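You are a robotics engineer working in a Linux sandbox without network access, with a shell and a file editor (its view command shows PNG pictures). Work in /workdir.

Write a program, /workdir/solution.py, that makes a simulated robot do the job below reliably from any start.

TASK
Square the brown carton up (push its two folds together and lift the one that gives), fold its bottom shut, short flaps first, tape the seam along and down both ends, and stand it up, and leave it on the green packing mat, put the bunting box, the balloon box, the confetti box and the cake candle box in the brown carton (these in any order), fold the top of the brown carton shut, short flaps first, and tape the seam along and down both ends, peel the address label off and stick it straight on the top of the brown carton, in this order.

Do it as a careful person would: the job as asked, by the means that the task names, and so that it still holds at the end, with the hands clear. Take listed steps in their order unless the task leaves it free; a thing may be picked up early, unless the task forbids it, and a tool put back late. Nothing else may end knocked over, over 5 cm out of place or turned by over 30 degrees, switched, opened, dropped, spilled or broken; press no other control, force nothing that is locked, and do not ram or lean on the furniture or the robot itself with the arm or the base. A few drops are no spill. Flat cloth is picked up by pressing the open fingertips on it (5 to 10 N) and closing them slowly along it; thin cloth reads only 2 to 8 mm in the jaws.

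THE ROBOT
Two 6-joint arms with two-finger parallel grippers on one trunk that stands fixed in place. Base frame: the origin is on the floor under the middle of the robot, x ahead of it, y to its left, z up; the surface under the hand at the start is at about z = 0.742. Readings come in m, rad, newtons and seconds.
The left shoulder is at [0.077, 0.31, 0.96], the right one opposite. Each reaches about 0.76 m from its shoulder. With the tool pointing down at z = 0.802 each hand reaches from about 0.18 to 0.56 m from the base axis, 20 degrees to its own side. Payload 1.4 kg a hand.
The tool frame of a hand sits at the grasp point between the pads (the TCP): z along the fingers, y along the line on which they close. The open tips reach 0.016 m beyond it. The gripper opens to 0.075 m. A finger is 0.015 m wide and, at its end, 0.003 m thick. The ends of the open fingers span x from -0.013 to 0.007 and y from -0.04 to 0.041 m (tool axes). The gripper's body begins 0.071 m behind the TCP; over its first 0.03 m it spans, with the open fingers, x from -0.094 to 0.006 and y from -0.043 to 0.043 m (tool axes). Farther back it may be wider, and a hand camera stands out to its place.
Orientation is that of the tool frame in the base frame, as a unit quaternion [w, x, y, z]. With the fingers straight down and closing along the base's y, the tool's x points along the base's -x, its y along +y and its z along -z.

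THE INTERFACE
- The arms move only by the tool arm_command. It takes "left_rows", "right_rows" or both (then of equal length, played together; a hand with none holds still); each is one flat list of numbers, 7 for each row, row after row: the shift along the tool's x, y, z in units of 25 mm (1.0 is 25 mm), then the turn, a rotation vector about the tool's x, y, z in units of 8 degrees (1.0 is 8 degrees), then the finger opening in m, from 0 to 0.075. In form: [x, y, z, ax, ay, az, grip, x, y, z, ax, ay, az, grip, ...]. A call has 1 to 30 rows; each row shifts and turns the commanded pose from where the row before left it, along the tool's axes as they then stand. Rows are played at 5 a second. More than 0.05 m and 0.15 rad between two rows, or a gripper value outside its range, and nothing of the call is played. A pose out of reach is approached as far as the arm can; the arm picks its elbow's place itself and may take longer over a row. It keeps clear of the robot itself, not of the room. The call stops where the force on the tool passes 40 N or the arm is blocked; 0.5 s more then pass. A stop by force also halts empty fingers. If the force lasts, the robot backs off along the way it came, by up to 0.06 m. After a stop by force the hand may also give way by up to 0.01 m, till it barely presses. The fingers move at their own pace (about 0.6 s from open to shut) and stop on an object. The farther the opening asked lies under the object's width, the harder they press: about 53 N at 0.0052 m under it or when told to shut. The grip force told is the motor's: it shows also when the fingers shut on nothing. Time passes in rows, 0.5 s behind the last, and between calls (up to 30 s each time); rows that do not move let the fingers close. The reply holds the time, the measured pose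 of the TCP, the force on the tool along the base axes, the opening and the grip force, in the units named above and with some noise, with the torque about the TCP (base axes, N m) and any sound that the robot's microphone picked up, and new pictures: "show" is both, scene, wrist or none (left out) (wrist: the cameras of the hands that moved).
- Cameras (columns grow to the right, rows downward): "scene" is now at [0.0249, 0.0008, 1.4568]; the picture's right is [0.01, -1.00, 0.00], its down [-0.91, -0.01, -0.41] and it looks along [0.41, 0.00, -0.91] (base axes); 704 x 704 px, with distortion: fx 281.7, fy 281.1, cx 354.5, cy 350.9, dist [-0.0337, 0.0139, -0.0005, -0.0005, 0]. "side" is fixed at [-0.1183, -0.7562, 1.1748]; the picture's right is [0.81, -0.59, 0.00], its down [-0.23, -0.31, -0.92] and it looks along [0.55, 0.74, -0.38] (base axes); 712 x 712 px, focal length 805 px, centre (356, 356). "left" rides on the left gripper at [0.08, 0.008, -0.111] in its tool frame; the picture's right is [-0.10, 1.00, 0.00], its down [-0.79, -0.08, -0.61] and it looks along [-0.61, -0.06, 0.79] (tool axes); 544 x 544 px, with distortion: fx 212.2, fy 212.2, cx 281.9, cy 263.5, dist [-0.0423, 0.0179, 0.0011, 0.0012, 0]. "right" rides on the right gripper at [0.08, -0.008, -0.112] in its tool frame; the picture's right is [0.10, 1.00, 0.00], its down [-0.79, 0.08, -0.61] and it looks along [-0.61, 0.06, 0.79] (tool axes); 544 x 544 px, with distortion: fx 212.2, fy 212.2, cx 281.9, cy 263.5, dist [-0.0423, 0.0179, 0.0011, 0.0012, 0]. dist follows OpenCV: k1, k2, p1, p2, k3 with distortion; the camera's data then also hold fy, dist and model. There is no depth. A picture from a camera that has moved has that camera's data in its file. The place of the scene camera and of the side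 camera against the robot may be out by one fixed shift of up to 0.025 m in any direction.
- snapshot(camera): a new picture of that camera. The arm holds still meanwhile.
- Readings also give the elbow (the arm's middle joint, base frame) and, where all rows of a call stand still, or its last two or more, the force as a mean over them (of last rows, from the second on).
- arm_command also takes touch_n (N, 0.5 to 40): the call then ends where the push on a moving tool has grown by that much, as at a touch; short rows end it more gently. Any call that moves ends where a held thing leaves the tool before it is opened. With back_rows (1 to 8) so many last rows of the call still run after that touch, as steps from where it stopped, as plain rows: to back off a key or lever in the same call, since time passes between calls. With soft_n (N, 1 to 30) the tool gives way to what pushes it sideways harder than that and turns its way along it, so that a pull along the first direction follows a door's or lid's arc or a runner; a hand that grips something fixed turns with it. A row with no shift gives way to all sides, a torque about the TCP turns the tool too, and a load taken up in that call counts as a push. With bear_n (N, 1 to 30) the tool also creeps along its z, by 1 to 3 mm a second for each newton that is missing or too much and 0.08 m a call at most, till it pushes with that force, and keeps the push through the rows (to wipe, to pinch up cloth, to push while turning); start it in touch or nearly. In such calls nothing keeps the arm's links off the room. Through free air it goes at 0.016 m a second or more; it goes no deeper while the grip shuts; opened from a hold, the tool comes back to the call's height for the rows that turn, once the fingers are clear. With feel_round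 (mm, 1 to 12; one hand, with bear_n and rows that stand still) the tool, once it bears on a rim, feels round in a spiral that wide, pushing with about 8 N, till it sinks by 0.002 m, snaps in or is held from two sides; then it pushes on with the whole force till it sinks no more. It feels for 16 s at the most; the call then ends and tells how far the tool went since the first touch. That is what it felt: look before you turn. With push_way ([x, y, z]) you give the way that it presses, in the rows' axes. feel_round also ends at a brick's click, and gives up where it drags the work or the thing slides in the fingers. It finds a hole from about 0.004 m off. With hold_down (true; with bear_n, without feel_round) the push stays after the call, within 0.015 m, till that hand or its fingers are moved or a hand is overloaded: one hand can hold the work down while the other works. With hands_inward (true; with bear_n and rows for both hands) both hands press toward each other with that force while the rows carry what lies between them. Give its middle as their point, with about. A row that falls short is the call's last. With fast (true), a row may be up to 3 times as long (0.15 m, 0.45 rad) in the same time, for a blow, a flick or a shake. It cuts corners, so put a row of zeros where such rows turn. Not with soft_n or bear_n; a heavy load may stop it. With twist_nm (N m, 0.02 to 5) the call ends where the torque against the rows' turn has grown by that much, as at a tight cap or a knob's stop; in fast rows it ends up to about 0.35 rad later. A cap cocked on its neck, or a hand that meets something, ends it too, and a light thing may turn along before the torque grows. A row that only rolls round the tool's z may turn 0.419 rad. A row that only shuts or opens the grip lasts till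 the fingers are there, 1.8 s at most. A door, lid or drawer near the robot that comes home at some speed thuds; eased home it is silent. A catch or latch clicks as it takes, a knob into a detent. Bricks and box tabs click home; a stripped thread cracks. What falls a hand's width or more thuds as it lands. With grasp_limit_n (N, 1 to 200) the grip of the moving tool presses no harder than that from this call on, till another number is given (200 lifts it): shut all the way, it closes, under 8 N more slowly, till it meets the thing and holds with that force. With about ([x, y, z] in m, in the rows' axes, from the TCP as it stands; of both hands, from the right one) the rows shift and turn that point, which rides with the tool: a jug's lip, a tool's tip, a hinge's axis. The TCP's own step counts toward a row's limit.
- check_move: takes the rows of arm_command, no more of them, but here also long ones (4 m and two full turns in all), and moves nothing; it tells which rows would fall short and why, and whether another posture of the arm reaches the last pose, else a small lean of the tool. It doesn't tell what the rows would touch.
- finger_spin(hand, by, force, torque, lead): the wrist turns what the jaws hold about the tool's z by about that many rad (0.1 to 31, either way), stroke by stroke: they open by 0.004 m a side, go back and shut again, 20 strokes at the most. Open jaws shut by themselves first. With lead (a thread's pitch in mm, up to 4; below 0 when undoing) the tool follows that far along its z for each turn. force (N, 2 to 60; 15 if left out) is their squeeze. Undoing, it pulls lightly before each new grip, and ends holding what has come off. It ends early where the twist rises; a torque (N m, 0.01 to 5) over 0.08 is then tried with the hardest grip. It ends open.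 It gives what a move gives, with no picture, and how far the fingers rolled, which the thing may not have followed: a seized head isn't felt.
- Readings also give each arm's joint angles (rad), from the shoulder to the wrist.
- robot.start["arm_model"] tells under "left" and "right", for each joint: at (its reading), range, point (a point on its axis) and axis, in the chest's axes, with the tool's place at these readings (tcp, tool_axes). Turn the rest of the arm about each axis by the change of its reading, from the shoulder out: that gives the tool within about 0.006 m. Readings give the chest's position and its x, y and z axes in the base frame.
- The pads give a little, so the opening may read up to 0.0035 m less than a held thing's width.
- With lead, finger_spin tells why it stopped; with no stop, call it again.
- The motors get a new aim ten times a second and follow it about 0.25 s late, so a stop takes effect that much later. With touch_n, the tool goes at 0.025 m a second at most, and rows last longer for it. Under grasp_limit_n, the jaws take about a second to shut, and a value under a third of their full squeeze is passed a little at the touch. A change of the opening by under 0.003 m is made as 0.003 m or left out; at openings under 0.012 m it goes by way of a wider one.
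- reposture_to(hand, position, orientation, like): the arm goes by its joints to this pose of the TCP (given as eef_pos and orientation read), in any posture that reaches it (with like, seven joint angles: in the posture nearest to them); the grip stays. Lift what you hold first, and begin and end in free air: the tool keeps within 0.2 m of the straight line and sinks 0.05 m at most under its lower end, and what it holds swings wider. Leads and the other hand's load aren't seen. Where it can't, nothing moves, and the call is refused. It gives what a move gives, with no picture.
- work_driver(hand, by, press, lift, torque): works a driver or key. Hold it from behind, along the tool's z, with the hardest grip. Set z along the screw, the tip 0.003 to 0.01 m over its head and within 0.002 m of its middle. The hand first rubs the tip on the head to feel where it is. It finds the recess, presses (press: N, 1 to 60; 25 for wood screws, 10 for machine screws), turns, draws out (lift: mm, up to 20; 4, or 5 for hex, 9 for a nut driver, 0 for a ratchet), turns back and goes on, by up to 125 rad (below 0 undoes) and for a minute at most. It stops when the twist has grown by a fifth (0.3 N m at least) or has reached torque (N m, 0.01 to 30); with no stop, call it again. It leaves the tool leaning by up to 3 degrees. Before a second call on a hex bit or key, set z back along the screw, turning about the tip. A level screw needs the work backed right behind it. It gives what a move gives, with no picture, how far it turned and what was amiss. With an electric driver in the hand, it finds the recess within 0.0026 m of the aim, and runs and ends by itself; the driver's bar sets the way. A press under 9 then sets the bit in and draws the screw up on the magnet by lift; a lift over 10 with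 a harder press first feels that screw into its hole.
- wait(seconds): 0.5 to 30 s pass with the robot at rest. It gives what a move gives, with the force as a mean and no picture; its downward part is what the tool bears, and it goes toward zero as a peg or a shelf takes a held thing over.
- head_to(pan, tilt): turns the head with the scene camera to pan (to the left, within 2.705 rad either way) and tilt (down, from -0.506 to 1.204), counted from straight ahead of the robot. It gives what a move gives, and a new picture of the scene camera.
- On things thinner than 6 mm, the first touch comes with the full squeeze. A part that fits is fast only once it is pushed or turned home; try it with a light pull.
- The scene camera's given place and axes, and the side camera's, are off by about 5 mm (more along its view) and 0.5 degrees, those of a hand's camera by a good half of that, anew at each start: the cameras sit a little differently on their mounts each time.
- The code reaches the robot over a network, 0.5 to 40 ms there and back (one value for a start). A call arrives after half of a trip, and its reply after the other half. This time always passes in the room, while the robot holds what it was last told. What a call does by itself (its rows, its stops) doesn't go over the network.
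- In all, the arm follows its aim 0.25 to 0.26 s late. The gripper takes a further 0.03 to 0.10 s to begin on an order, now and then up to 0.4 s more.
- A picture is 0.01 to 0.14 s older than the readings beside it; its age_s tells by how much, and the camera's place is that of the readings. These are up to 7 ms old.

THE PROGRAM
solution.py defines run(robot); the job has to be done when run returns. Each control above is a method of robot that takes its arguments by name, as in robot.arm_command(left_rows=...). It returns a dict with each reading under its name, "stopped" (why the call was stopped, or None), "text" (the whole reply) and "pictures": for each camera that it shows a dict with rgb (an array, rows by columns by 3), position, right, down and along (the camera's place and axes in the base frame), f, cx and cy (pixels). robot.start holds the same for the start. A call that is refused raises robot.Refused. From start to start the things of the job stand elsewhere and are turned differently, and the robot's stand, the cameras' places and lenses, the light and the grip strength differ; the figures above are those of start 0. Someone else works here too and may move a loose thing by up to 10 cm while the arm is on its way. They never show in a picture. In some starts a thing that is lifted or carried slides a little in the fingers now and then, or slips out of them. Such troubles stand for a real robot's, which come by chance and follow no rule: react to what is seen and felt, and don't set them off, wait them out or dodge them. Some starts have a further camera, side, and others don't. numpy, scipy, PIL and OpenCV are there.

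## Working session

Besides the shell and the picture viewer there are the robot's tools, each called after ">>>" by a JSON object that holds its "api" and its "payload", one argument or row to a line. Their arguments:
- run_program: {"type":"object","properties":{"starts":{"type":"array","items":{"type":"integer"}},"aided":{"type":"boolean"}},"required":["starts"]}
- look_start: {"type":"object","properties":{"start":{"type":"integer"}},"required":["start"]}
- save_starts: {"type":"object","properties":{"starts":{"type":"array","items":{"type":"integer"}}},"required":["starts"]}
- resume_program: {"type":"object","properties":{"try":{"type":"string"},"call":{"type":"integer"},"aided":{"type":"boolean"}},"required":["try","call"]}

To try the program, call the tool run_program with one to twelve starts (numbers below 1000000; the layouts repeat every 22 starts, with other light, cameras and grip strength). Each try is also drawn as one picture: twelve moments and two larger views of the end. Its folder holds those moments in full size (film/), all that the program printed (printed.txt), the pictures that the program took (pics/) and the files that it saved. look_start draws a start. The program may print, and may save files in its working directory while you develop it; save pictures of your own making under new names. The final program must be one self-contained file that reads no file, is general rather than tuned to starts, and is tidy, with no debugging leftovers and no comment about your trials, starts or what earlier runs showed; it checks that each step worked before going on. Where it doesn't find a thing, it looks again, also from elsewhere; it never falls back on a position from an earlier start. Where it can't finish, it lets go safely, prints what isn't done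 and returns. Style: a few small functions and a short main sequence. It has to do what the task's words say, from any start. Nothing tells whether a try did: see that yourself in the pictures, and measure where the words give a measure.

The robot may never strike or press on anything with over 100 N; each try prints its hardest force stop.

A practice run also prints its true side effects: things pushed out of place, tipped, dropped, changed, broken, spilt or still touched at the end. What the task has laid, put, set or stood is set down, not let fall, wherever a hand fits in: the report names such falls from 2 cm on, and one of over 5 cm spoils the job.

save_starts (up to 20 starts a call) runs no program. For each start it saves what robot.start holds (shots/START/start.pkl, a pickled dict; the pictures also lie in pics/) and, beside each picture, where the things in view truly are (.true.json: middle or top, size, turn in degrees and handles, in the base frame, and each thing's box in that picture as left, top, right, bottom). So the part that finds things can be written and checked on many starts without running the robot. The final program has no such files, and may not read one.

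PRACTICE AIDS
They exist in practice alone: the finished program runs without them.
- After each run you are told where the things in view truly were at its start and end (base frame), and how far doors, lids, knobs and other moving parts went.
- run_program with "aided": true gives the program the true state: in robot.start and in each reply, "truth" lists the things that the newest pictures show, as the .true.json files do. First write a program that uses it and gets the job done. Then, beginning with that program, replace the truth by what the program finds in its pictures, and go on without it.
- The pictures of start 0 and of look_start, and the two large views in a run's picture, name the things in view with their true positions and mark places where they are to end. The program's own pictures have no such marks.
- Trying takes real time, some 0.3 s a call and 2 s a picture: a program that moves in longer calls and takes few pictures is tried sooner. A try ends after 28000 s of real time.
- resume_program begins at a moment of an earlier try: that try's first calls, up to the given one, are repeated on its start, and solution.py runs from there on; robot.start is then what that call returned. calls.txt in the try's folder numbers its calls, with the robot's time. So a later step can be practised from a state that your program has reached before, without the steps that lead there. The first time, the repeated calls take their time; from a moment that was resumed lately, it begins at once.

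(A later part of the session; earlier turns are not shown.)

```bash
cd /workdir && cat src/c_move.py && cat e41.py && ls runs/090_start24 && grep -n "== cp" runs/090_start24/log.txt | tail -8; grep -n "== cp" runs/090_start27/log.txt | tail -8
```

```text
# ---------------------------------------------------------------- moving

class Hand:
    """One arm: its last commanded pose, and what is known of how its readings differ from the truth."""

    def __init__(self, side, reply):
        self.side, self.s = side, SIDE[side]
        self.read(reply)
        self.aim, self.grip, self.trim, self.astray = self.reading, OPEN, np.zeros(3), False
        self.hold()
        self.error, self.doubt = ERROR_MEAN.copy(), np.diag(ERROR_SPREAD**2)

    def hold(self, load=np.zeros((0, 4)), weight=0.0, centre=0 * Z, source=None):
        """Note what the hand holds: balls that fill it, its weight and its centre of gravity (tool axes), and where it took it."""
        self.load, self.weight, self.centre, self.source = load, weight, centre, source

    def read(self, reply):
        w, x, y, z = reply[self.side + "_orientation"]
        self.reading = np.array(reply[self.side + "_eef_pos"]), Rotation.from_quat([x, y, z, w]).as_matrix()
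        self.force = np.array(reply.get(self.side + "_mean force", reply[self.side + "_contact_force"]))
        self.torque, self.opening = np.array(reply[self.side + "_wrist_torque"]), reply[self.side + "_opening"]
        self.squeeze = reply[self.side + "_finger_force"]

    def offset(self, pose, terms=16):
        return error_terms(self.side, *pose)[:, :terms] @ self.error[:terms]

    def to_true(self, pose):
        e = self.offset(pose)
        return pose[0] + e[:3], rot(e[3:]) @ pose[1]

    def to_reading(self, pose):
        guess = pose
        for _ in range(2):
            e = self.offset(guess)
            guess = pose[0] - e[:3], rot(-e[3:]) @ pose[1]
        return guess

    def learn(self, H, seen, noise):
        gain = self.doubt @ H.T @ np.linalg.inv(H @ self.doubt @ H.T + noise)
        self.error = self.error + gain @ (seen - H @ self.error)
        self.doubt = self.doubt - gain @ H @ self.doubt

    def room(self, pose):
        return joints_for(self.side, *self.to_reading(pose))[1]

    def body(self, pose):
        """Balls that fill the arm, the hand and what it holds."""
        held = np.column_stack([pose[0] + self.load[:, :3] @ pose[1].T, self.load[:, 3]])
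        return np.vstack([balls(self.side, pose[:2], pose[2] if len(pose) > 2 else self.grip), held])

    @property
    def pose(self):
        return self.to_true(self.reading)

    def command(self, pose):
        """What to aim at so that the hand comes to this pose while it exerts the pose's force there."""
        p, R = self.to_reading(pose[:2])
        wrench = self.weight * np.r_[Z, cross(R @ self.centre, Z)]
        if len(pose) > 3:
            wrench += np.r_[pose[3], cross(R[:, 2] * TIP, pose[3])] if len(pose[3]) == 3 else pose[3]
        if wrench.any():
            q = joints_for(self.side, p, R)[0]
            _, _, P, A = chain(self.side, q)
            p, R = chain(self.side, q + (GIVE + FLEX) * (cross(A, p - P) @ wrench[:3] + A @ wrench[3:]))[:2]
        return p + self.trim, R


class Rig:
    """The robot, with absolute moves in the frame in which the head camera sees the mat."""

    def __init__(self, robot):
        self.robot, self.reply = robot, robot.start
        self.left, self.right = self.hands = [Hand(side, robot.start) for side in SIDE]
        self.mat = self.head_error = self.drawings = self.carton = self.gun_home = None
        self.things, self.stowed, self.heard, self.strips = {}, {}, set(), {BOTTOM: 0, TOP: 0}
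        self.troubled = self.whole_strip = False

    def call(self, name, **args):
        try:
            self.reply = getattr(self.robot, name)(**args)
        except self.robot.Refused as refusal:
            raise Failed(f"the robot refused a call ({refusal})") from refusal
        self.heard.update(re.findall(r"\w+", " ".join(re.findall(r"heard:(.*)", self.reply.get("text", "")))))
        for hand in self.hands:
            if hand.side + "_eef_pos" in self.reply:
                hand.read(self.reply)
        return self.reply

    def play(self, tracks, **options):
        """Play one (pose as read, opening) a row for each hand."""
        length = max(len(track) for track in tracks.values())
        tracks = {hand: track + track[-1:] * (length - len(track)) for hand, track in tracks.items()}
        for first in range(0, length, 30):
            parts, args = {hand: track[first:first + 30] for hand, track in tracks.items()}, {}
            for hand, part in parts.items():
                (p, R), rows = hand.aim, []
                for (p1, R1), grip in part:
                    rows += [*(R.T @ (p1 - p) / 0.025), *(rotvec(R.T @ R1) / (8 * DEG)), grip]
                    p, R = p1, R1
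                args[hand.side + "_rows"] = [float(v) for v in rows]
            reply = self.call("arm_command", **args, **options)
            short = re.search(r"row (\d+):.*short by ([\d.]+) m and ([\d.]+) rad", reply["text"])
            for hand, part in parts.items():
                poses, hand.grip = [hand.aim] + [pose for pose, _ in part], part[-1][1]
                hand.aim, hand.astray = poses[-1], hand.astray or bool(short)
                if short:
                    a, b = poses[int(short[1]) - 1:][:2]
                    missed = (float(short[2]) + 0.14 * float(short[3])) * (f"{hand.side} hand out of reach" in reply["text"])
                    hand.aim = between(a, b, max(0.0, 1 - missed / (gap(a, b) + 1e-9)))
            if reply["stopped"]:
                for hand in self.hands:
                    hand.aim, hand.astray = hand.reading, True
                raise Failed("a move was stopped")
            if short and max(gap(hand.aim, track[-1][0]) for hand, track in tracks.items()) > 0.015:
                raise Failed("a move fell short")

    def move(self, paths, speed=0.2, turn=0.7, rest=0, **options):
        """Lead each hand through its waypoints (position, axes[, opening]), in step with the other."""
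        legs = max(len(path) for path in paths.values())
        tracks = {hand: [] for hand in paths}
        last = {hand: (hand.aim, hand.grip) for hand in paths}
        for leg in range(legs):
            ends = {hand: (hand.command(path[leg]), path[leg][2] if len(path[leg]) > 2 else last[hand][1])
                    if leg < len(path) else last[hand] for hand, path in paths.items()}
            rows = max(rows_needed(last[hand][0], ends[hand][0], speed, turn) for hand in paths)
            for hand in paths:
                tracks[hand] += [(within_reach(hand.side, between(last[hand][0], ends[hand][0], (n + 1) / rows)), ends[hand][1])
                                 for n in range(rows)]
            last = ends
        self.play({hand: track + track[-1:] * rest for hand, track in tracks.items()}, **options)

    def swing(self, goals, **options):
        """Bring each hand to its pose by turning all joints evenly."""
        tracks = {}
        for hand, goal in goals.items():
            if hand.room(goal[:2]) < 0:
                raise Failed(f"a pose of the {hand.side} hand is out of reach")
            hand.trim = np.zeros(3)
            grip = goal[2] if len(goal) > 2 else hand.grip
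            tracks[hand] = [(pose, grip) for pose in sweep(hand.side, hand.aim, hand.command(goal))]
        self.play(tracks, **options)

    def travel(self, hand, goal, blocks=()):
        """Bring a hand to a pose, round the things, these blocks and the other hand."""
        other = self.other(hand)
        vias = route(hand, goal, [*self.things.values(), *blocks], other.body(other.pose))
        hand.trim = np.zeros(3)
        aims = [hand.aim] + [hand.command(pose) for pose in [*vias, goal]]
        self.play({hand: [(pose, goal[2]) for a, b in zip(aims, aims[1:]) for pose in sweep(hand.side, a, b)]})

    def reset(self, hand, pose):
        """Send a hand to a pose by its joints, so that its aim is known again after a stop."""
        hand.trim = np.zeros(3)
        p, R = hand.command(pose)
        self.call("reposture_to", hand=hand.side, position=p.tolist(), orientation=np.roll(Rotation.from_matrix(R).as_quat(), 1).tolist())
        hand.aim, hand.astray = (p, R), False

    def other(self, hand):
        return self.right if hand is self.left else self.left

    def settle(self, poses, within=0.001, speed=0.1):
        """Go to poses in free air, and take out what the soft joints leave of the way."""
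        for _ in range(4):
            self.move({hand: [pose] for hand, pose in poses.items()}, speed=speed, rest=1)
            misses = {hand: pose[0] - hand.pose[0] for hand, pose in poses.items()}
            if max(np.linalg.norm(miss) for miss in misses.values()) < within:
                break
            for hand, miss in misses.items():
                hand.trim = np.clip(hand.trim + 0.9 * miss, -0.04, 0.04)

    def grip(self, hand, opening, **options):
        self.play({hand: [(hand.aim, opening)] * 2}, **options)
        return hand.opening

    def look(self, hand):
        """A picture of the hand's camera, placed by the mat where that shows; the arm's errors are learnt from it."""
        raw, pivot = Camera(self.call("snapshot", camera=hand.side)["pictures"][hand.side]), hand.reading[0]
        H = error_terms(hand.side, *hand.reading)
        slack = np.r_[[0.0008] * 3, [0.3 * DEG] * 3]
        spread = np.sqrt(np.diag(H @ hand.doubt @ H.T) + slack**2)
        known = H @ hand.error
        cam = raw.moved(known, pivot)
        fit = fit_to_mat(cam, self.mat, pivot + known[:3], 3 * spread, rough=spread[3:].max() > DEG)
        if fit is None or (abs(fit[0]) > 5 * spread).any():
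            return cam
        hand.learn(H, known + fit[0], fit[1] + np.diag(slack**2))
        return cam.moved(fit[0], pivot + known[:3])


def gap(a, b):
    return np.linalg.norm(a[0] - b[0]) + 0.1 * np.linalg.norm(a[1] - b[1])


def within_reach(side, pose):
    """The pose itself, or one close to it where it lies just beyond the arm's limits."""
    q, room = joints_for(side, *pose)
    nearest = pose if room >= 0 else chain(side, np.clip(q, LOW, HIGH))[:2]
    if gap(nearest, pose) > 0.025:
        raise Failed(f"a move of the {side} hand is out of reach")
    room < 0 and say('   projected %.4f' % gap(nearest, pose))  # DEV
    return nearest


def sweep(side, a, b, pace=1.0):
    """Poses from a to b with all joints turning evenly, each within one row's reach of the last."""
    q0, q1 = joints_for(side, *a)[0], joints_for(side, *b)[0]
    poses = [chain(side, q0 + (q1 - q0) * t)[:2] for t in np.linspace(0, 1, 9)]
    rows = int(np.ceil(8 / pace * max(max(np.linalg.norm(b[0] - a[0]) / 0.042, np.linalg.norm(rotvec(a[1].T @ b[1])) / 0.135)
                                      for a, b in zip(poses, poses[1:])) + 1e-6))
    return [chain(side, q0 + (q1 - q0) * (n + 1) / rows)[:2] for n in range(rows)]


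def rows_needed(a, b, speed, turn):
    return int(max(1, np.ceil(np.linalg.norm(b[0] - a[0]) / (0.2 * speed) - 0.02),
                   np.ceil(np.linalg.norm(rotvec(a[1].T @ b[1])) / (0.2 * turn) - 0.02)))


def parked(hand):
    return V(0.2, 0.5 * hand.s, 0.99), rot(hand.s * 0.5 * Z) @ DOWN


def calibrate(rig):
    """Show each hand's camera the mat from several postures."""
    views = [(-0.07, 0.17, 0.17, -10, 25, 0), (-0.09, 0.10, 0.14, -75, 25, 20), (-0.12, 0.03, 0.13, -20, 5, -25),
             (-0.11, 0.14, 0.14, 50, 25, 25), (-0.02, 0.20, 0.15, -70, 20, -25), (-0.08, 0.12, 0.2, -30, 40, 0)]
    for hand in rig.hands:
        for x, y, z, yaw, pitch, roll in views:
            R = rot(hand.s * yaw * DEG * Z) @ rot(-pitch * DEG * Y) @ rot(hand.s * roll * DEG * X) @ DOWN
            p = rig.mat + V(x, hand.s * y, z)
            while hand.room((p, R)) < 0.1 and p[0] > 0.25:
                p = p - 0.02 * X
            if hand.room((p, R)) > 0.05:
                rig.swing({hand: (p, R)})
                rig.look(hand)
        rig.swing({hand: parked(hand)})
    common = np.mean([hand.error[10:12] for hand in rig.hands], 0)
    rig.mat[:2] -= common
    for hand in rig.hands:
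        hand.error[10:12] -= common
RESUME=[]; UNTIL=99; STEPS=999
#CFG
SEES=[]; WRIST=[]; _print=print
def print(*a): say('PRINT',*a)
def errs(a,b):
    k=loose_flaps(b)
    return 'd %s yaw %.1f skew %.1f flaps %s'%(((a.middle-b.middle)*1000).round().astype(int),rotvec(a.R@b.R.T)[2]/DEG,(a.skew-b.skew)/DEG,[round((a.flaps[f]-b.flaps[f])/DEG) for f in k])
def pack(shot): return {**shot,'rgb':cv2.imencode('.png',shot['rgb'])[1]}
def seen_log(rig,view,votes,guess,before,fit):
    shot=rig.reply['pictures']['scene']; T=dict(rig.robot.now); m=misfit(view,votes,fit)
    if not T:
        if rig.side: rig.call('snapshot',camera='side')
        say('[%d] fit'%rig.robot.n,fit.middle,'%.0f'%(bearing(fit.seam)/DEG),'skew %.0f'%(fit.skew/DEG),[round(fit.flaps[f]/DEG) for f in loose_flaps(fit)],'misfit %.3f'%m,'| guess',errs(guess,fit)); return
    true=flatten(true_carton(rig,fit,('side',) if rig.side else (),'',T)); true=true.but(p=true.p+rig.off)
    SEES.append(dict(stage=rig.stage,n=rig.robot.n,shot=pack(shot),err=rig.head_error,balls=np.vstack([h.body(h.pose) for h in rig.hands]),guess=vars(guess),true=vars(true),before=vars(before or guess),
        drawings=rig.drawings,mat=rig.mat,things={k:(b.p,b.R,b.half) for k,b in rig.things.items()},T=T,off=rig.off))
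    say('     guess',errs(guess,true),'| fit',errs(fit,true),'misfit %.3f'%m)
def wrist_log(rig,hand,name,share):
    t=rig.robot.truth.get('red tape gun' if name=='gun' else name); b=rig.things[name]
    say('   wrist',name,'%.2f'%share,t and name in rig.robot.now and ((b.p-rig.off-t['centre'])*1000).round())
def gun_log(rig,c,aside):
    if not rig.robot.truth: return
    rig.call('snapshot',camera='scene'); T=dict(rig.robot.now)
    if rig.side: rig.call('snapshot',camera='side'); T.update(rig.robot.now)
    t=T.get('red tape gun'); k=rig.robot.truth['brown carton']
    if not t: return
    aw=level(k['yaw']*DEG+np.pi/2)[:2]; aw*=np.sign(aw[0]); mid=V(*k['centre'][:2]); mid=mid+0.07675*aw*np.sign((c.middle[:2]-mid)@aw)
    a,b=(t['centre'][:2]-mid)@aw,(t['handles'][0][:2]-mid)@aw; x=(roller_of(rig.right)-c.top)@cross(c.seam,Z)
    say('   gun: aim %.0f read %.0f true centre %.0f handle %.0f roller~%.0f f %.0f'%(aside*1000,x*1000,a*1000,b*1000,(a+1.4*(a-b))*1000,rig.right.force[2]+4))
def step_log(rig,stage):
    global STEPS
    rig.count+=1; checkpoint(rig,'%02d'%rig.count,k=rig.k); STEPS-=1
    if STEPS<0: raise KeyboardInterrupt
def spy(name):
    f=globals()[name]
    def g(rig,*a,**k):
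        say('>',name,*[x for x in a if isinstance(x,str)]); rig.stage=name; return f(rig,*a,**k)
    globals()[name]=g
for n in 'set_aside raise_flap shift fold_walls move_gun upend slide spread fold_right fold_left tuck fold_long tape lay_over stow put_label'.split(): spy(n)
def experiment(robot):
    if RESUME and robot.start['clock']>0:
        def clock(path):
            d,f=os.path.split(path); n=Unpacker(open(path,'rb')).load()['n']; return [float(l.split()[1]) for l in open(d+'/calls.txt') if l.split()[0]==str(n)][0]
        path=min(RESUME,key=lambda p:abs(clock(p)-robot.start['clock'])); say('resume',path)
        rig,st=restore(robot,path)
        vars(rig).setdefault('heard',set()); vars(rig).setdefault('strips',{BOTTOM:0,TOP:0}); vars(rig).setdefault('whole_strip',True)
        if 'also_brown' in vars(rig): rig.drawings=on_board(head_view(rig).cam,cv2.erode(vars(rig).pop('also_brown').astype(np.uint8),np.ones((3,3)))>0,rig.things['board'])
        k0=st['k']; rig.count-=1
    else:
        rig=fresh(robot); rig.side='side' in robot.start['pictures']; survey(rig); k0=0; T=rig.robot.truth; rig.off=np.zeros(3); rig.count=-1
        if T: rig.off=(rig.mat-T['green packing mat']['top'])*(1,1,0); say('frame off',rig.off,'side',rig.side)
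    try:
        for rig.k,(what,(stage,n)) in list(enumerate(STAGES.items()))[k0:UNTIL]: work(rig,stage,n)
        say('DONE'); _print('DONE')
    finally: pickle.dump(SEES,open('sees.pkl','wb'))
calls.txt
cp_00.pkl
cp_01.pkl
cp_02.pkl
cp_03.pkl
cp_04.pkl
cp_05.pkl
cp_06.pkl
cp_07.pkl
cp_08.pkl
cp_09.pkl
cp_10.pkl
cp_11.pkl
cp_12.pkl
cp_13.pkl
cp_14.pkl
cp_15.pkl
cp_16.pkl
cp_17.pkl
cp_18.pkl
cp_19.pkl
cp_20.pkl
cp_21.pkl
cp_22.pkl
cp_23.pkl
cp_24.pkl
cp_25.pkl
cp_26.pkl
cp_27.pkl
cp_28.pkl
cp_29.pkl
cp_30.pkl
cp_31.pkl
cp_32.pkl
cp_33.pkl
cp_34.pkl
cp_35.pkl
cp_36.pkl
cp_37.pkl
cp_38.pkl
cp_39.pkl
cp_40.pkl
cp_41.pkl
cp_42.pkl
cp_43.pkl
cp_44.pkl
cp_45.pkl
film
film.png
log.txt
pics
printed.txt
sees.pkl
solution.py
trace.txt
231:== cp 38 call 639
242:== cp 39 call 670
249:== cp 40 call 673
256:== cp 41 call 676
263:== cp 42 call 679
270:== cp 43 call 682
277:== cp 44 call 685
284:== cp 45 call 688
191:== cp 32 call 568
202:== cp 33 call 599
213:== cp 34 call 631
220:== cp 35 call 634
227:== cp 36 call 637
234:== cp 37 call 640
241:== cp 38 call 643
248:== cp 39 call 646
```

```bash
cd /workdir && cat src/a_geom.py src/d_plan.py
```

```text
import contextlib
import copy
import heapq
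import re
from itertools import chain as joined, product

import cv2
import numpy as np
from scipy.optimize import least_squares
from scipy.spatial.transform import Rotation

DEG = np.pi / 180
SIDE = {"left": 1, "right": -1}
OPEN, TIP = 0.075, 0.016


class Failed(Exception):
    """A step that cannot be finished."""


# ---------------------------------------------------------------- geometry

def V(*a):
    return np.array(a, float)


X, Y, Z = np.eye(3)
DOWN = np.diag([-1.0, 1.0, -1.0])


def unit(v):
    return np.asarray(v, float) / np.linalg.norm(v)


def cross(a, b):
    if a.ndim > 1 or b.ndim > 1:
        return np.cross(a, b)
    return V(a[1] * b[2] - a[2] * b[1], a[2] * b[0] - a[0] * b[2], a[0] * b[1] - a[1] * b[0])


def rot(v):
    return cv2.Rodrigues(np.asarray(v, float))[0]


def rotvec(R):
    return Rotation.from_matrix(R).as_rotvec()


def wrap(a, period=2 * np.pi):
    return (a + period / 2) % period - period / 2


def frame(z, x):
    """The tool axes with the fingers along z and the camera's side toward x."""
    z = unit(z)
    x = unit(x - z * (x @ z))
    return np.column_stack([x, cross(z, x), z])


def between(a, b, t):
    return a[0] + (b[0] - a[0]) * t, a[1] @ rot(rotvec(a[1].T @ b[1]) * t)


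# ---------------------------------------------------------------- arm kinematics

LOW = V(-2.583, -1.536, 0.035, -1.536, 0.035, -2.059)
HIGH = V(2.583, 2.059, 3.054, 1.536, 3.107, 2.059)
UPPER, FORE, REACH = 0.264, np.hypot(0.245, 0.06), 0.511
GIVE = 1 / V(340, 380, 300, 13.8, 14.2, 10.8)
FLEX = V(0.001, 0.001, 0.001, 0.011, 0.007, 0.007)
CAMERA = V(0.08, 0, -0.111)


def shoulder(side):
    return V(0.06, 0.3 * SIDE[side], 0.96)


def joints_for(side, p, R):
    """The six joint angles for a tool pose, and the room left to the nearest limit."""
    w = p - 0.1662 * R[:, 2] - 0.044 * R[:, 0] - shoulder(side)
    yaw = np.arctan2(w[1], w[0])
    A = rot(-yaw * Z) @ R
    swing, pitch = np.arcsin(np.clip(A[1, 2], -1, 1)), np.arctan2(-A[2, 2], A[0, 2])
    B = rot(-swing * Z) @ rot(-pitch * Y) @ A
    r, z = np.hypot(w[0], w[1]) - 0.02 - 0.074 * np.cos(pitch), w[2] + 0.074 * np.sin(pitch)
    spare = REACH - np.hypot(r, z)
    r, z, d = V(r, z, np.hypot(r, z)) * min(1, REACH / np.hypot(r, z))
    lift = np.arctan2(r, z) - np.arccos(np.clip((UPPER**2 + d * d - FORE**2) / (2 * UPPER * d), -1, 1))
    fore = np.arctan2(UPPER * np.cos(lift) - z, r - UPPER * np.sin(lift)) + np.arctan2(0.06, 0.245)
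    q = V(yaw, lift, fore - lift + np.pi / 2, pitch - fore, swing + np.pi / 2, np.arctan2(B[2, 1], B[1, 1]))
    return q, min((q - LOW).min(), (HIGH - q).min(), spare * 8)


def chain(side, q):
    """The tool's pose for six joint angles, with a point on each joint's axis and the axes."""
    links = [(Z, 0, 0.02 * X), (Y, 0, UPPER * Z), (Y, np.pi / 2, V(0.245, 0, 0.06)),
             (Y, 0, 0.074 * X), (Z, np.pi / 2, 0 * X), (X, 0, 0 * X)]
    p, R, points, axes = shoulder(side), np.eye(3), [], []
    for angle, (axis, zero, link) in zip(q, links):
        points.append(p)
        axes.append(R @ axis)
        R = R @ rot(axis * (angle - zero))
        p = p + R @ link
    R = R @ rot(Y * np.pi / 2)
    return p + R @ V(0.044, 0, 0.1662), R, np.array(points), np.array(axes)


def error_terms(side, p, R):
    """How joint offsets, sag, the arm's seat and the camera's seat each shift and turn the tool."""
    _, _, P, A = chain(side, joints_for(side, p, R)[0])
    J = np.vstack([cross(A, p - P).T, A.T])
    masses = [((P[1] + P[2]) / 2, 1.0, 1), ((P[2] + P[3]) / 2, 0.9, 2), (P[4], 0.5, 3), (P[4] + R[:, 2] * 0.06, 0.8, 5)]
    load = [sum(cross(c - P[i], -9.8 * m * Z) @ A[i] for c, m, k in masses if k >= i) for i in range(6)]
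    seat, lens = np.eye(6), np.kron(np.eye(2), R)
    seat[:3, 3:] = cross(np.eye(3), p - P[0]).T
    lens[:3, 3:] = cross(R.T, -R @ CAMERA).T
    return np.hstack([J, (J * load)[:, 1:5], seat, lens])


ERROR_MEAN = np.r_[np.zeros(6), 0.001, 0.0, 0.011, 0.007, np.zeros(12)]
ERROR_SPREAD = np.r_[0.015, 0.015, 0.02, 0.03, 0.03, 0.03, 0.001, 0.001, 0.004, 0.006,
                     0.012, 0.012, 0.004, 0.01, 0.01, 0.012, [0.002] * 3, [0.005] * 3]


# ---------------------------------------------------------------- the room that an arm takes

FINGER = np.array([(0, 0.002, 0.013, 0.004), (-0.004, 0.003, 0, 0.007), (0, 0.005, -0.02, 0.007), (-0.025, 0.005, -0.02, 0.007),
                   (-0.002, 0.008, -0.04, 0.009), (-0.045, 0.008, -0.04, 0.009), (-0.002, 0.015, -0.057, 0.009),
                   (-0.045, 0.015, -0.057, 0.009), (-0.087, 0.015, -0.057, 0.009)])
PALM = np.array([(x, y, -0.074, 0.013) for x in (-0.005, -0.045, -0.085) for y in (-0.031, 0, 0.031)]
                + [(-0.044, 0, z, 0.031) for z in (-0.1, -0.13, -0.165)]
                + [(0.015, 0, -0.122, 0.008), (0.045, 0, -0.122, 0.008), (0.087, 0, -0.12, 0.019)])


def balls(side, pose, opening=0.0):
    """Balls (x, y, z, radius) that fill the hand and the arm; the first two are the fingertips."""
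    p, R = pose
    fingers = np.stack([(FINGER + [0, opening / 2, 0, 0]) * [1, s, 1, 1] for s in (1, -1)], 1).reshape(-1, 4)
    hand = np.vstack([fingers, PALM])
    _, _, P, A = chain(side, joints_for(side, p, R)[0])
    arm = [(*(P[4] + A[4] * 0.06), 0.04), (*(P[4] + (P[3] - P[4]) * 0.6), 0.036), (*P[3], 0.045), (*P[2], 0.05)]
    bend = P[2] + cross(unit(P[3] - P[2]), A[2]) * 0.06
    arm += [(*(bend + (P[3] - bend) * t), 0.036) for t in (0.1, 0.3, 0.5, 0.7, 0.85)]
    return np.vstack([np.column_stack([p + hand[:, :3] @ R.T, hand[:, 3]]), arm])


CORNERS = np.array(list(product((-1.0, 1.0), repeat=3)))


class Block:
    """A box in the room: its middle, its axes and its half sizes."""

    def __init__(self, p, R, half):
        self.p, self.R, self.half = np.asarray(p, float), R, np.asarray(half, float)

    def points(self, shares):
        return self.p + (shares * self.half) @ self.R.T

    def clearance(self, balls):
        d = abs((balls[:, :3] - self.p) @ self.R) - self.half
        return (np.linalg.norm(np.maximum(d, 0), axis=1) + np.minimum(d.max(1), 0) - balls[:, 3]).min()


PLINTH = Block(V(0.04, 0, 0.816), np.eye(3), V(0.12, 0.45, 0.05))
TABLE = Block(V(0.6, 0, 0.64), np.eye(3), V(0.5, 1, 0.1))


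# ---------------------------------------------------------------- choosing poses

def level(yaw):
    return V(np.cos(yaw), np.sin(yaw), 0)


def bearing(d):
    return np.arctan2(d[1], d[0])


def lean(yaw, pitch, camera=0):
    """Tool axes: fingers toward yaw and pitch below level; the camera under them (0), left (90) or right (-90)."""
    z, left = level(yaw * DEG) * np.cos(pitch * DEG) - Z * np.sin(pitch * DEG), level((yaw + 90) * DEG)
    return frame(z, cross(left, z) * np.cos(camera * DEG) + left * np.sin(camera * DEG))


def tips(p, R, opening=0.0):
    """The pose that has the middle of the fingertips at p."""
    return p - R[:, 2] * TIP, R, opening


def low_tip(p, R, opening):
    """The pose that has the lower finger's tip at p."""
    return tips(p + R[:, 1] * np.sign(R[2, 1]) * (opening / 2 + 0.0015), R, opening)


def apart(a, b):
    return (np.linalg.norm(a[:, None, :3] - b[None, :, :3], axis=2) - a[:, None, 3] - b[None, :, 3]).min()


def room_at(hand, pose, blocks, other=None):
    """The room that a pose leaves to the joints' limits and to the things around (m, roughly); about -1 where the robot won't aim."""
    room = joints_for(hand.side, *pose[:2])[1]
    if room < 0.03:
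        return room - 1
    body = hand.body(pose)
    own = min(0.15 * room, PLINTH.clearance(body), 1.0 if other is None else apart(body, other))
    if own < 0.035 or len(pose) > 3:
        aim = hand.command(pose)
        aimed = balls(hand.side, aim)
        spare = min(0.15 * joints_for(hand.side, *aim)[1], PLINTH.clearance(aimed))
        if spare < 0.001:
            return spare - 1
        own = min(own, spare + 0.005, 1.0 if other is None else apart(aimed, other) + 0.005)
    return min(own, TABLE.clearance(body[10:]) + 0.004, *[block.clearance(body) for block in blocks])


def margin(hand, path, blocks=(), other=None, floor=-1.0):
    least = 1.0
    for n, pose in enumerate(path):
        least = min(least, room_at(hand, pose, blocks, None if other is None else other[min(n, len(other) - 1)]))
        if least < floor:
            break
    return least


def overhead(hand, x=0.36, y=0.42):
    return V(x, y * hand.s, 1.2), lean(-20 * hand.s, 25), 0.0


def route(hand, goal, blocks, other):
    """The poses by which to swing to the goal so that the way is short and keeps clear."""
    nodes, grip = [hand.pose, goal[:2]], goal[2]
    for p, R in nodes[:2]:
        back, out = -0.05 * R[:, 2], 0.08 * hand.s * Y
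        nodes += [(p + step, R) for step in (0.05 * Z, 0.12 * Z, 0.2 * Z, back, back + 0.08 * Z, out + 0.08 * Z, out + 0.16 * Z)]
    nodes += [parked(hand), (V(0.33, 0.3 * hand.s, 1.06), lean(0, 55)), (V(0.3, 0.45 * hand.s, 0.98), lean(0, 55)),
              overhead(hand)[:2], overhead(hand, 0.44, 0.08)[:2]]
    nodes = nodes[:2] + [node for node in nodes[2:] if hand.room(node) > 0.05]
    ends = min(room_at(hand, (*nodes[0], hand.grip), blocks, other), room_at(hand, goal, blocks, other), 0.003)
    queue, done = [(0.0, 0, (0,), True)], set()
    while queue:
        cost, last, way, checked = heapq.heappop(queue)
        if last in done:
            continue
        if not checked:
            rooms = np.array([room_at(hand, (*pose, grip), blocks, other) for pose in sweep(hand.side, nodes[way[-2]], nodes[last], 0.6)])
            if rooms.min() > ends - 0.006:
                heapq.heappush(queue, (cost + (np.maximum(0, 0.03 - rooms) ** 2).sum() * 4000, last, way, True))
        elif last == 1:
            return [nodes[n] for n in way[1:-1]]
        else:
            done.add(last)
            for n in set(range(len(nodes))) - done:
                heapq.heappush(queue, (cost + 0.3 + 5 * gap(nodes[last], nodes[n]), n, way + (n,), False))
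    raise Failed(f"the {hand.side} hand finds no free way")


def choose(hand, options, blocks=(), other=None, enough=0.025):
    """The first of these paths that leaves enough room, or else the one that leaves most."""
    best, most = None, -np.inf
    for path in options:
        room = margin(hand, path, blocks, other, most)
        if room > most:
            best, most = path, room
        if most >= enough:
            break
    best and most<0.004 and say('   choose', hand.side, '%.3f' % most, best[0][1][:, 2], best[0][1][:, 0], why(hand,best,blocks,other) if most<0.015 else '')  # DEV
    if most < -0.01:
        raise Failed(f"there is no room for the {hand.side} hand")
    return best


def bodies(hand, path):
    return [hand.body(pose) for pose in path]


def leanings(hand, p, pitches=(60, 50, 70, 40), turns=(0, 20, -20, 40, -40)):
    """Easy tool axes for touching the point p from above."""
    ahead = bearing(p - shoulder(hand.side)) / DEG
    return [lean(ahead - hand.s * turn, pitch) for turn in turns for pitch in pitches]


def raised(pose, height):
    return (pose[0] + height * Z, *pose[1:])


def pushing(pose, force):
    return (*pose[:3], force)


def backed(pose, distance, opening=None):
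    return pose[0] - pose[1][:, 2] * distance, pose[1], pose[2] if opening is None else opening


def choose_hand(rig, ways, blocks, hands, enough=0.025):
    """The hand, and the path of those that ways offers for it, that leave most room."""
    offers = []
    for hand in hands:
        with contextlib.suppress(Failed):
            path = choose(hand, ways(hand), blocks, enough=enough)
            offers.append((min(margin(hand, path, blocks), enough) - 0.01 * gap(hand.pose, path[0]), hand, path))
    if not offers:
        raise Failed("neither hand has room")
    return max(offers, key=lambda offer: offer[0])[1:]


def park(rig, hand, carton):
    if gap(hand.pose, parked(hand)) > 0.03:
        try:
            rig.travel(hand, (*parked(hand), hand.grip), carton.blocks())
        except Failed:
            hand.astray = True
    if hand.astray:
        rig.reset(hand, parked(hand))


def set_down(rig, hand, pose, blocks):
    """Bring what the hand holds down to this pose, let go of it and rise."""
    rig.travel(hand, (*raised(pose, 0.06)[:2], 0.0), blocks)
    rig.settle({hand: raised(pose, 0.06)[:2]}, within=0.002)
    rig.move({hand: [raised(pose, 0.006)[:2]]}, speed=0.07)
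    hand.hold()
    rig.move({hand: [pose[:2]]}, speed=0.04, rest=1)
    rig.grip(hand, pose[2])
    rig.move({hand: [raised(pose, 0.06)]}, speed=0.1)


def withdraw(rig, carton):
    """Get both hands out of whatever went wrong: what one still holds goes back to where it lay."""
    for hand in sorted(rig.hands, key=lambda hand: hand.source is not None):
        with contextlib.suppress(Failed):
            holding = hand.source is not None and hand.opening > 0.012 and hand.squeeze > 4
            if not holding:
                hand.hold()
            if gap(hand.pose, parked(hand)) > 0.03:
                pose, hand.trim = (*hand.pose, 0.0 if holding else min(OPEN, hand.opening + 0.015)), np.zeros(3)
                rig.move({hand: [pose]}, speed=0.05, rest=2)
                rig.move({hand: max(([backed(pose, 0.05)], [raised(pose, 0.06)], [raised(backed(pose, 0.03), 0.03)]),
                                    key=lambda path: margin(hand, path, carton.blocks()))}, speed=0.06)
            if holding:
                set_down(rig, hand, hand.source, carton.blocks())
```

```bash
cd /workdir && sed -n 225,245p runs/090_start24/log.txt | cut -c1-400; sed -n 188,216p runs/090_start27/log.txt | cut -c1-400; sed -n 636,672p runs/090_start24/calls.txt | cut -c1-200; grep -n "^\[6[4-7]" runs/090_start24/trace.txt | cut -c1-330 | head -50; tail -3 runs/090_start24/trace.txt | cut -c1-300
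```

```text
   strip True [{'rip'}, {'rip'}, {'rip'}, {'rip'}, set()] {'snap', 'rip'} last z -60
   [627] text: heard: snap
[638] C [0.541, -0.029, 0.794] y-75.0 t90
     guess d [ 1 -2  0] yaw -0.3 skew 0.0 flaps [] | fit d [ 1 -1  0] yaw -0.0 skew 0.0 flaps [] misfit 0.003
== cp 37 call 638
   tape [0.69 0.67 0.69 0.67 0.68 0.67 0.67 0.67 0.37 0.38 0.38 0.37 0.37 0.37 0.38 0.37]
== cp 38 call 639
   label share 0.00
   label share 1.00
> put_label
   label 0.020 [30. 16.] [-0.533  0.846  0.   ]  | J6@9 0.024
[650] peeled L [0.643 0.299 0.962] [ 0.  0. -1.] R [ 0.2   -0.5    0.989] [-0. -0. -0.] C [0.541, -0.029, 0.794] y-75.0 t90 bT=90 fB=90 fT=90 lB=90 lT=90 lwall=87
[655] laid L [ 0.415 -0.008  0.861] [ 1. -1.  2.] R [ 0.2   -0.5    0.989] [-0.  0. -0.] C [0.541, -0.029, 0.794] y-75.0 t90 bB=90 bT=90 fB=90 fT=90 lB=90 lT=90 lwall=87 rT=90 rwall=87
[661] away L [0.404 0.037 0.885] [ 1. -1. -1.] R [ 0.436 -0.086  0.863] [ 0. -1.  8.] C [0.541, -0.029, 0.794] y-75.0 t90 bB=90 bT=90 fB=90 fT=90 lB=90 lT=90 lwall=87 rT=90 rwall=87
   choose left 0.002 [ 0.579 -0.579 -0.574] [-0.406  0.406 -0.819] other@1 0.002
[670] C [0.541, -0.029, 0.794] y-75.0 t90
     guess d [ 1 -1  0] yaw -0.0 skew 0.0 flaps [] | fit d [ 1 -1  0] yaw -0.0 skew 0.0 flaps [] misfit 0.003
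== cp 39 call 670
   label share 0.00
   label share 0.00
PRINT the label doesn't show: looking again
     guess d [ 0 -1  0] yaw -0.3 skew 0.0 flaps [] | fit d [ 0 -1  0] yaw 0.0 skew 0.0 flaps [] misfit 0.001
== cp 31 call 567
   tape [0.7  0.69 0.69 0.68 0.69 0.69 0.69 0.68 0.39 0.39 0.39 0.39 0.4  0.39 0.39 0.39]
== cp 32 call 568
   label share 0.00
   label share 0.96
> put_label
   label 0.020 [30. 25.] [ 0.065 -0.998  0.   ]  | 
[578] peeled L [0.603 0.301 0.966] [-0. -0. -1.] R [ 0.201 -0.503  0.991] [-0. -0.  1.] C [0.545, -0.027, 0.794] y-75.0 t90 bT=90 fB=90 fT=90 lT=90 lwall=87
[584] laid L [ 0.414 -0.006  0.86 ] [-0.  0.  1.] R [ 0.201 -0.503  0.991] [ 0. -0. -0.] C [0.545, -0.027, 0.794] y-75.0 t90 bB=90 bT=90 fB=90 fT=90 lT=90 lwall=87 rT=90 rwall=87
[590] away L [0.403 0.036 0.889] [ 0. -1. -1.] R [ 0.431 -0.085  0.862] [-2. -2.  9.] C [0.546, -0.031, 0.794] y-75.0 t90 bB=90 bT=90 fB=90 fT=90 lT=90 lwall=87 rT=90 rwall=87
   choose left 0.002 [ 0.579 -0.579 -0.574] [-0.406  0.406 -0.819] other@1 0.002
[599] C [0.546, -0.031, 0.794] y-75.0 t90
     guess d [-1  4  0] yaw -0.3 skew 0.0 flaps [] | fit d [ 0 -1  0] yaw 0.0 skew 0.0 flaps [] misfit 0.002
== cp 33 call 599
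   label share 0.00
   label share 0.96
> put_label
   label 0.020 [30. 25.] [ 0.065 -0.998  0.   ]  | 
[609] peeled L [0.604 0.303 0.965] [-1.  1. -1.] R [ 0.201 -0.5    0.989] [ 0. -0.  0.] C [0.546, -0.031, 0.794] y-75.0 t90 bT=90 fB=90 fT=90 lT=90 lwall=87
[616] laid L [ 0.415 -0.012  0.866] [0. 0. 2.] R [ 0.201 -0.5    0.989] [ 1. -1.  0.] C [0.546, -0.031, 0.794] y-75.0 t90 bB=90 bT=90 fB=90 fT=90 lT=90 lwall=87 rT=90 rwall=87
[622] away L [0.404 0.031 0.891] [ 1. -1. -1.] R [ 0.433 -0.091  0.863] [ 1. -0.  9.] C [0.546, -0.031, 0.794] y-75.0 t90 bB=90 bT=90 fB=90 fT=90 lT=90 lwall=87 rT=90 rwall=87
   choose left 0.003 [ 0.579 -0.579 -0.574] [-0.406  0.406 -0.819] other@1 0.003
[631] C [0.546, -0.031, 0.794] y-75.0 t90
     guess d [ 0 -1  0] yaw -0.0 skew 0.0 flaps [] | fit d [ 0 -1  0] yaw 0.0 skew 0.0 flaps [] misfit 0.002
== cp 34 call 631
   label share 0.00
   label share 0.00
PRINT the label doesn't show: looking again
636 1392.1 s arm_command
637 1392.1 s snapshot
638 1394.7 s snapshot
639 1394.7 s snapshot
640 1394.8 s snapshot
641 1399.5 s arm_command
642 1400.4 s arm_command
643 1401.3 s arm_command
644 1402.2 s arm_command
645 1403.2 s arm_command
646 1404.7 s arm_command
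647 1405.8 s arm_command
648 1409.8 s arm_command
649 1409.8 s snapshot
650 1409.8 s snapshot
651 1414.4 s arm_command
652 1415.3 s arm_command
653 1419.3 s arm_command
654 1419.3 s snapshot
655 1419.3 s snapshot
656 1423.6 s arm_command
657 1427.5 s arm_command
658 1428.7 s arm_command
659 1431.0 s arm_command
660 1431.0 s snapshot
661 1431.0 s snapshot
662 1435.3 s arm_command
663 1438.5 s arm_command
664 1445.0 s arm_command
665 1450.1 s arm_command
666 1452.1 s arm_command
667 1456.5 s arm_command
668 1460.8 s arm_command
669 1460.8 s snapshot
670 1463.0 s snapshot
671 1463.1 s snapshot
672 1463.2 s snapshot
689 0s label/head_view snapshot scene 
690 0s see/head_view snapshot scene 
691 0s seen_log/true_carton/tell snapshot side 
```

```bash
cd /workdir && cat src/z_dev.py
```

```text
# ================================================================ dev harness
import pickle, os, sys, json, traceback, time
np.set_printoptions(precision=3, suppress=True, linewidth=170)
LOG = open('log.txt', 'w'); DRY = False; HOOK = None
def say(*a):
    LOG.write(" ".join(map(str,a))+"\n"); LOG.flush()
TRACE=open('trace.txt','w')
def trace(n,name,k,r):
    fs=[f.name for f in traceback.extract_stack()[:-2] if f.name not in ('g','call','play','move','work','experiment','run','<lambda>','<module>') and 'solution' in f.filename][-3:]
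    out='%d %.0fs %s %s'%(n,r.get('clock',0),'/'.join(fs),name if name!='arm_command' else 'rows%d'%(len(k.get('left_rows') or k.get('right_rows'))//7))
    if name=='snapshot': out+=' '+k['camera']
    for h in ('left','right'):
        if h+'_rows' in k and 'RIG' in globals():
            hand=getattr(RIG,h); hand.read(r); p,R=hand.pose
            out+=' | %s tip %s f %s o %.4f'%(h[0].upper(),((p+R[:,2]*TIP)*1000).round().astype(int),hand.force.round().astype(int),hand.opening)
    if 'right_rows' in k and RIG.right.weight>1 and RIG.carton:
        c=RIG.carton; b=RIG.right.body(RIG.right.pose); d=b[-4:-2,:3].mean(0)-c.top; n=b[-17,:3]-b[-13,:3]
        out+=' roller s %.0f x %.0f z %.0f rise %.0f tq %.2f'%(d@c.seam*1000,d@cross(c.seam,Z)*1000,d[2]*1000,np.arctan2(n[2],n@c.seam)/DEG,RIG.right.torque@cross(c.seam,Z)); a=unit(b[-3,:3]-b[-4,:3]); a*=np.sign(a[0]); out+=' tilt %.1f yaw %.1f'%(np.arcsin(a[2])/DEG,np.arcsin(a@c.seam)/DEG)
    out+=' '+' '.join(l for l in r.get('text','').split('\n') if l.startswith('heard'))
    TRACE.write(out+'\n'); TRACE.flush()
class Counted:
    def __init__(s, robot, n=0): s.r = robot; s.Refused = getattr(robot,'Refused',ValueError); s.n = n; s.start = robot.start; s.truth = {}; s.note(robot.start)
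    def note(s, r):
        s.now = {t['name']: t for t in r.get('truth', [])}
        s.truth.update(s.now)
    def __getattr__(s, name):
        f = getattr(s.r, name)
        def g(**k):
            r = f(**k); s.n += 1; s.note(r)
            trace(s.n,name,k,r)
            if r.get('stopped'): say('   [%d] stop:' % s.n, str(r['stopped'])[:150])
            for line in r.get('text', '').split('\n'):
                if not line.startswith(('heard: rip','left_', 'right_', 'clock', 'chest', 'head', 'left joints', 'right joints', 'stopped in', 'stops so', 'taken')) and line: say('   [%d] text:' % s.n, line[:200])
            return r
        return g
class Packer(pickle.Pickler):
    def persistent_id(s,o):
        return (type(o).__name__,o.__dict__) if globals().get(type(o).__name__) is type(o) and hasattr(o,'__dict__') else None
class Unpacker(pickle.Unpickler):
    def persistent_load(s,k):
        o=globals()[k[0]].__new__(globals()[k[0]]); o.__dict__.update(k[1]); return o
def checkpoint(rig, name, **state):
    robot, reply = rig.robot, rig.reply; rig.robot = rig.reply = None
    f=open(f'cp_{name}.pkl', 'wb'); Packer(f,4).dump(dict(n=robot.n, truth=robot.truth, rig={k: v for k, v in rig.__dict__.items() if k not in ('left', 'right', 'hands')}, hands=[h.__dict__ for h in rig.hands], state=state)); f.close()
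    rig.robot, rig.reply = robot, reply; say('== cp', name, 'call', robot.n)
def restore(robot, path):
    d = Unpacker(open(path, 'rb')).load(); c = Counted(robot, d['n']); c.truth = {**d['truth'], **c.truth}
    rig = Rig.__new__(Rig); rig.things={}; rig.__dict__.update(d['rig']); rig.robot, rig.reply = c, robot.start
    rig.hands = [Hand.__new__(Hand) for _ in range(2)]
    for h, s in zip(rig.hands, d['hands']): h.trim=np.zeros(3); h.astray=False; h.hold(); h.__dict__.update(s)
    rig.left, rig.right = rig.hands
    globals()['RIG'] = rig
    return rig, d['state']
TELL=True
def tell(rig, tag='', cams=None, names=None, T=None):
    if cams is None and not TELL: return
    T = dict(T or {})
    if cams is None: cams=('side','scene') if rig.side else ('scene',)
    for c in cams:
        rig.call('snapshot', camera=c); T.update(rig.robot.now)
    out = []
    for n, t in T.items():
        if 'now' in t: out.append(n[13:].replace(' flap', '').replace('bottom', 'B').replace('top', 'T') + '=%.0f' % t['now'])
        elif n in (names or ('brown carton',)): out.append('%s %s y%s t%s' % (n, t.get('centre'), t.get('yaw'), t.get('tilt')))
    out = [o.replace('brown carton','C').replace('front ','f').replace('back ','b').replace('left ','l').replace('right ','r') for o in out if not o.endswith(('=0','=-0')) and not o.startswith('back wall')]
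    say('[%d]' % rig.robot.n, *([tag, 'L', rig.left.pose[0], rig.left.force.round(0), 'R', rig.right.pose[0], rig.right.force.round(0)] if tag else []), ' '.join(sorted(out)))
    return T
def run(robot):
    try: experiment(robot)
    except KeyboardInterrupt: say('enough')
    except Exception: say(traceback.format_exc()); _print('EXC')
def tip(p,Rm,g=0.0): return (p-Rm[:,2]*TIP,Rm,g)
def flat(T):
    c=T['brown carton']; C=V(*c['centre'][:2],0.742); a=c['yaw']*DEG; u=V(np.cos(a),np.sin(a),0); return C,u,np.cross(Z,u)
def stiff(rig,h):
    q0=joints_for(h.side,*h.aim)[0]; q1=joints_for(h.side,*h.reading)[0]; p,_,P,A=chain(h.side,q1); J=np.vstack([np.cross(A,p-P).T,A.T])
    say('     ',h.side,'dq',q1-q0,'tau',(J.T@np.r_[h.force,rig.reply[h.side+'_wrist_torque']]).round(2))
def chk(h,pose,tag=''):
    b=balls(h.side,pose[:2],pose[2] if len(pose)>2 else 0); say('   chk',tag,h.side,'room %.2f plinth %.3f table %.3f'%(h.room(pose[:2]),PLINTH.clearance(b),TABLE.clearance(b[4:])))
def fresh(robot):
    rig=Rig(Counted(robot)); globals()['RIG']=rig; return rig
def low(p,Rm,g=0.075):
    "pose that puts the lower finger's tip at p"
    up=Rm[:,1]*np.sign(Rm[2,1]); return (p-Rm[:,2]*TIP+up*(g/2+0.0015),Rm,g)
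def campose(at, target, up):
    "tool pose that puts the hand camera at `at`, with `target` in the free upper part of the picture; `up`: where tool x points"
    d=unit(target-at); R=frame(d,up)@rot(Y*12*DEG); return at-R@CAMERA,R
def merit(h,pose,blocks=()):
    b=balls(h.side,pose[:2],pose[2] if len(pose)>2 else 0)
    return min(h.room(pose[:2])*0.1,PLINTH.clearance(b),TABLE.clearance(b[4:]),*[k.clearance(b) for k in blocks])
def bestview(h,at,target,other=None,blocks=()):
    d=unit(target-at); e=unit(np.cross(d,V(0.3,0.2,1))); out=[]
    ob=balls(other.side,other.pose,other.opening) if other else None
    for a in np.arange(0,360,15)*DEG:
        for t in (-5,0,5):
            R=frame(d,rot(d*a)@e)@rot(Y*t*DEG); pose=(at-R@CAMERA,R,0.075); m=merit(h,pose,blocks)
            if other:
                b=balls(h.side,pose[:2],0.075); m=min(m,(np.linalg.norm(b[:,None,:3]-ob[None,:,:3],axis=2)-b[:,None,3]-ob[None,:,3]).min())
            out.append((m,pose))
    m,pose=max(out,key=lambda o:o[0]); say('   view merit %.3f'%m,pose[0]); return pose if m>0.005 else None
def truth_blocks(T,gun=None):
    out=[]
    for n,t in T.items():
        if n.endswith(' box') or n in ('label feeder','red tape gun'): out.append(Block(t['centre'],rot(Z*t['yaw']*DEG),V(*t['size'])/2))
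    if gun and 'red tape gun' not in T: out.append(Block(V(gun[0],gun[1],0.769),rot(Z*gun[2]*DEG),V(0.307,0.125,0.058)/2))
    return out
def angles(T): return {n[13:].replace(' flap','').replace('bottom','B').replace('top','T'):t['now'] for n,t in T.items() if 'now' in t}
def true_carton(rig,guess=None,cams=('side','scene'),tag='see',T=None):
    if DRY: return guess
    T=tell(rig,tag,cams,None,T); old=rig.robot.truth; c=guess.but() if guess else None
    if c is None:
        C,u,v=flat(old); c=Carton(C+BOARD*Z,np.column_stack([u,v,Z]))
    for n,t in T.items():
        w=n.split()
        if 'now' not in t: continue
        if w[3]=='wall': c.skew=(180-t['now'] if w[2]=='back' else t['now'])*DEG
        else: c.flaps[w[2],1 if w[3]=='top' else -1]=t['now']*DEG
    def res(x):
        k=c.but(p=c.p+x[:3],R=rot(x[3:])@c.R); out=[]
        for n,t in T.items():
            w=n.split()
            if n=='brown carton': out+=[*(k.wall('front').p-t['centre'])]
            elif 'now' in t: out+=[*((k.wall(w[2]) if w[3]=='wall' else k.flap(w[2],1 if w[3]=='top' else -1)).p-t['centre'])]
        return np.r_[out,x*1e-4]
    f=least_squares(res,np.zeros(6)); x=f.x
    if abs(f.fun).max()>0.002: say('   true_carton misfit %.4f'%abs(f.fun).max())
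    return c.but(p=c.p+x[:3],R=rot(x[3:])@c.R)
def flatten(c):
    "the same carton with its axes snapped to the level"
    k=np.argmax(abs(c.R[2])); n=c.R[:,k]*np.sign(c.R[2,k]); ax=np.cross(n,Z)
    return c.placed(c.middle,rot(ax)@c.R)
def why(hand,path,blocks,other=None):
    out=[]
    for n,pose in enumerate(path):
        q,r=joints_for(hand.side,*pose[:2]); m=np.minimum(q-LOW,HIGH-q); out.append((0.15*r if r>=0.03 else r-1,n,'reach' if r<m.min()-1e-9 else 'J%d'%(m.argmin()+1)))
        if r<0.03: continue
        b=hand.body(pose)
        for k,blk,bb,e in [('plinth',PLINTH,b,0),('table',TABLE,b[10:],0.004)]+[('blk%d'%i,x,b,0) for i,x in enumerate(blocks)]:
            cl=[blk.clearance(x[None]) for x in bb]; out.append((min(cl)+e,n,'%s/ball%d'%(k,np.argmin(cl)+len(b)-len(bb))))
        if other is not None: out.append((apart(b,other[min(n,len(other)-1)]),n,'other'))
    seen=set(); res=[]
    for v,n,k in sorted(out):
        if k.split('/')[0] not in seen and len(res)<3 and v<0.03: seen.add(k.split('/')[0]); res.append('%s@%d %.3f'%(k,n,v))
    return ', '.join(res)

_play=Rig.play; CHUNK=0; GUNTRUTH=0
def play(rig,tracks,**o):
    n=max(len(t) for t in tracks.values())
    if not CHUNK or rig.right.weight<1 or rig.right not in tracks or rig.stage!='tape' or np.linalg.norm((rig.right.body(rig.right.pose)[-3,:3]-rig.carton.top)*(1,1,2))>0.21: return _play(rig,tracks,**o)
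    for k in range(0,n,CHUNK):
        _play(rig,{h:t[k:k+CHUNK] for h,t in tracks.items() if t[k:k+CHUNK]},**o)
        if GUNTRUTH:
            rig.call('snapshot',camera='scene'); t=rig.robot.now.get('red tape gun')
            if t: TRACE.write('   true gun %s\n'%{k:v for k,v in t.items() if k not in ('name','box','size')})
Rig.play=play
_move=Rig.move; STEP=0
def move(rig,paths,**o):
    n=max(len(p) for p in paths.values())
    if not STEP or n<8 or DRY: return _move(rig,paths,**o)
    for k in range(0,n,STEP):
        r=_move(rig,{h:p[k:k+STEP] for h,p in paths.items() if p[k:k+STEP]},**o); tell(rig,'step%d'%k)
        if r: return r
Rig.move=move
```

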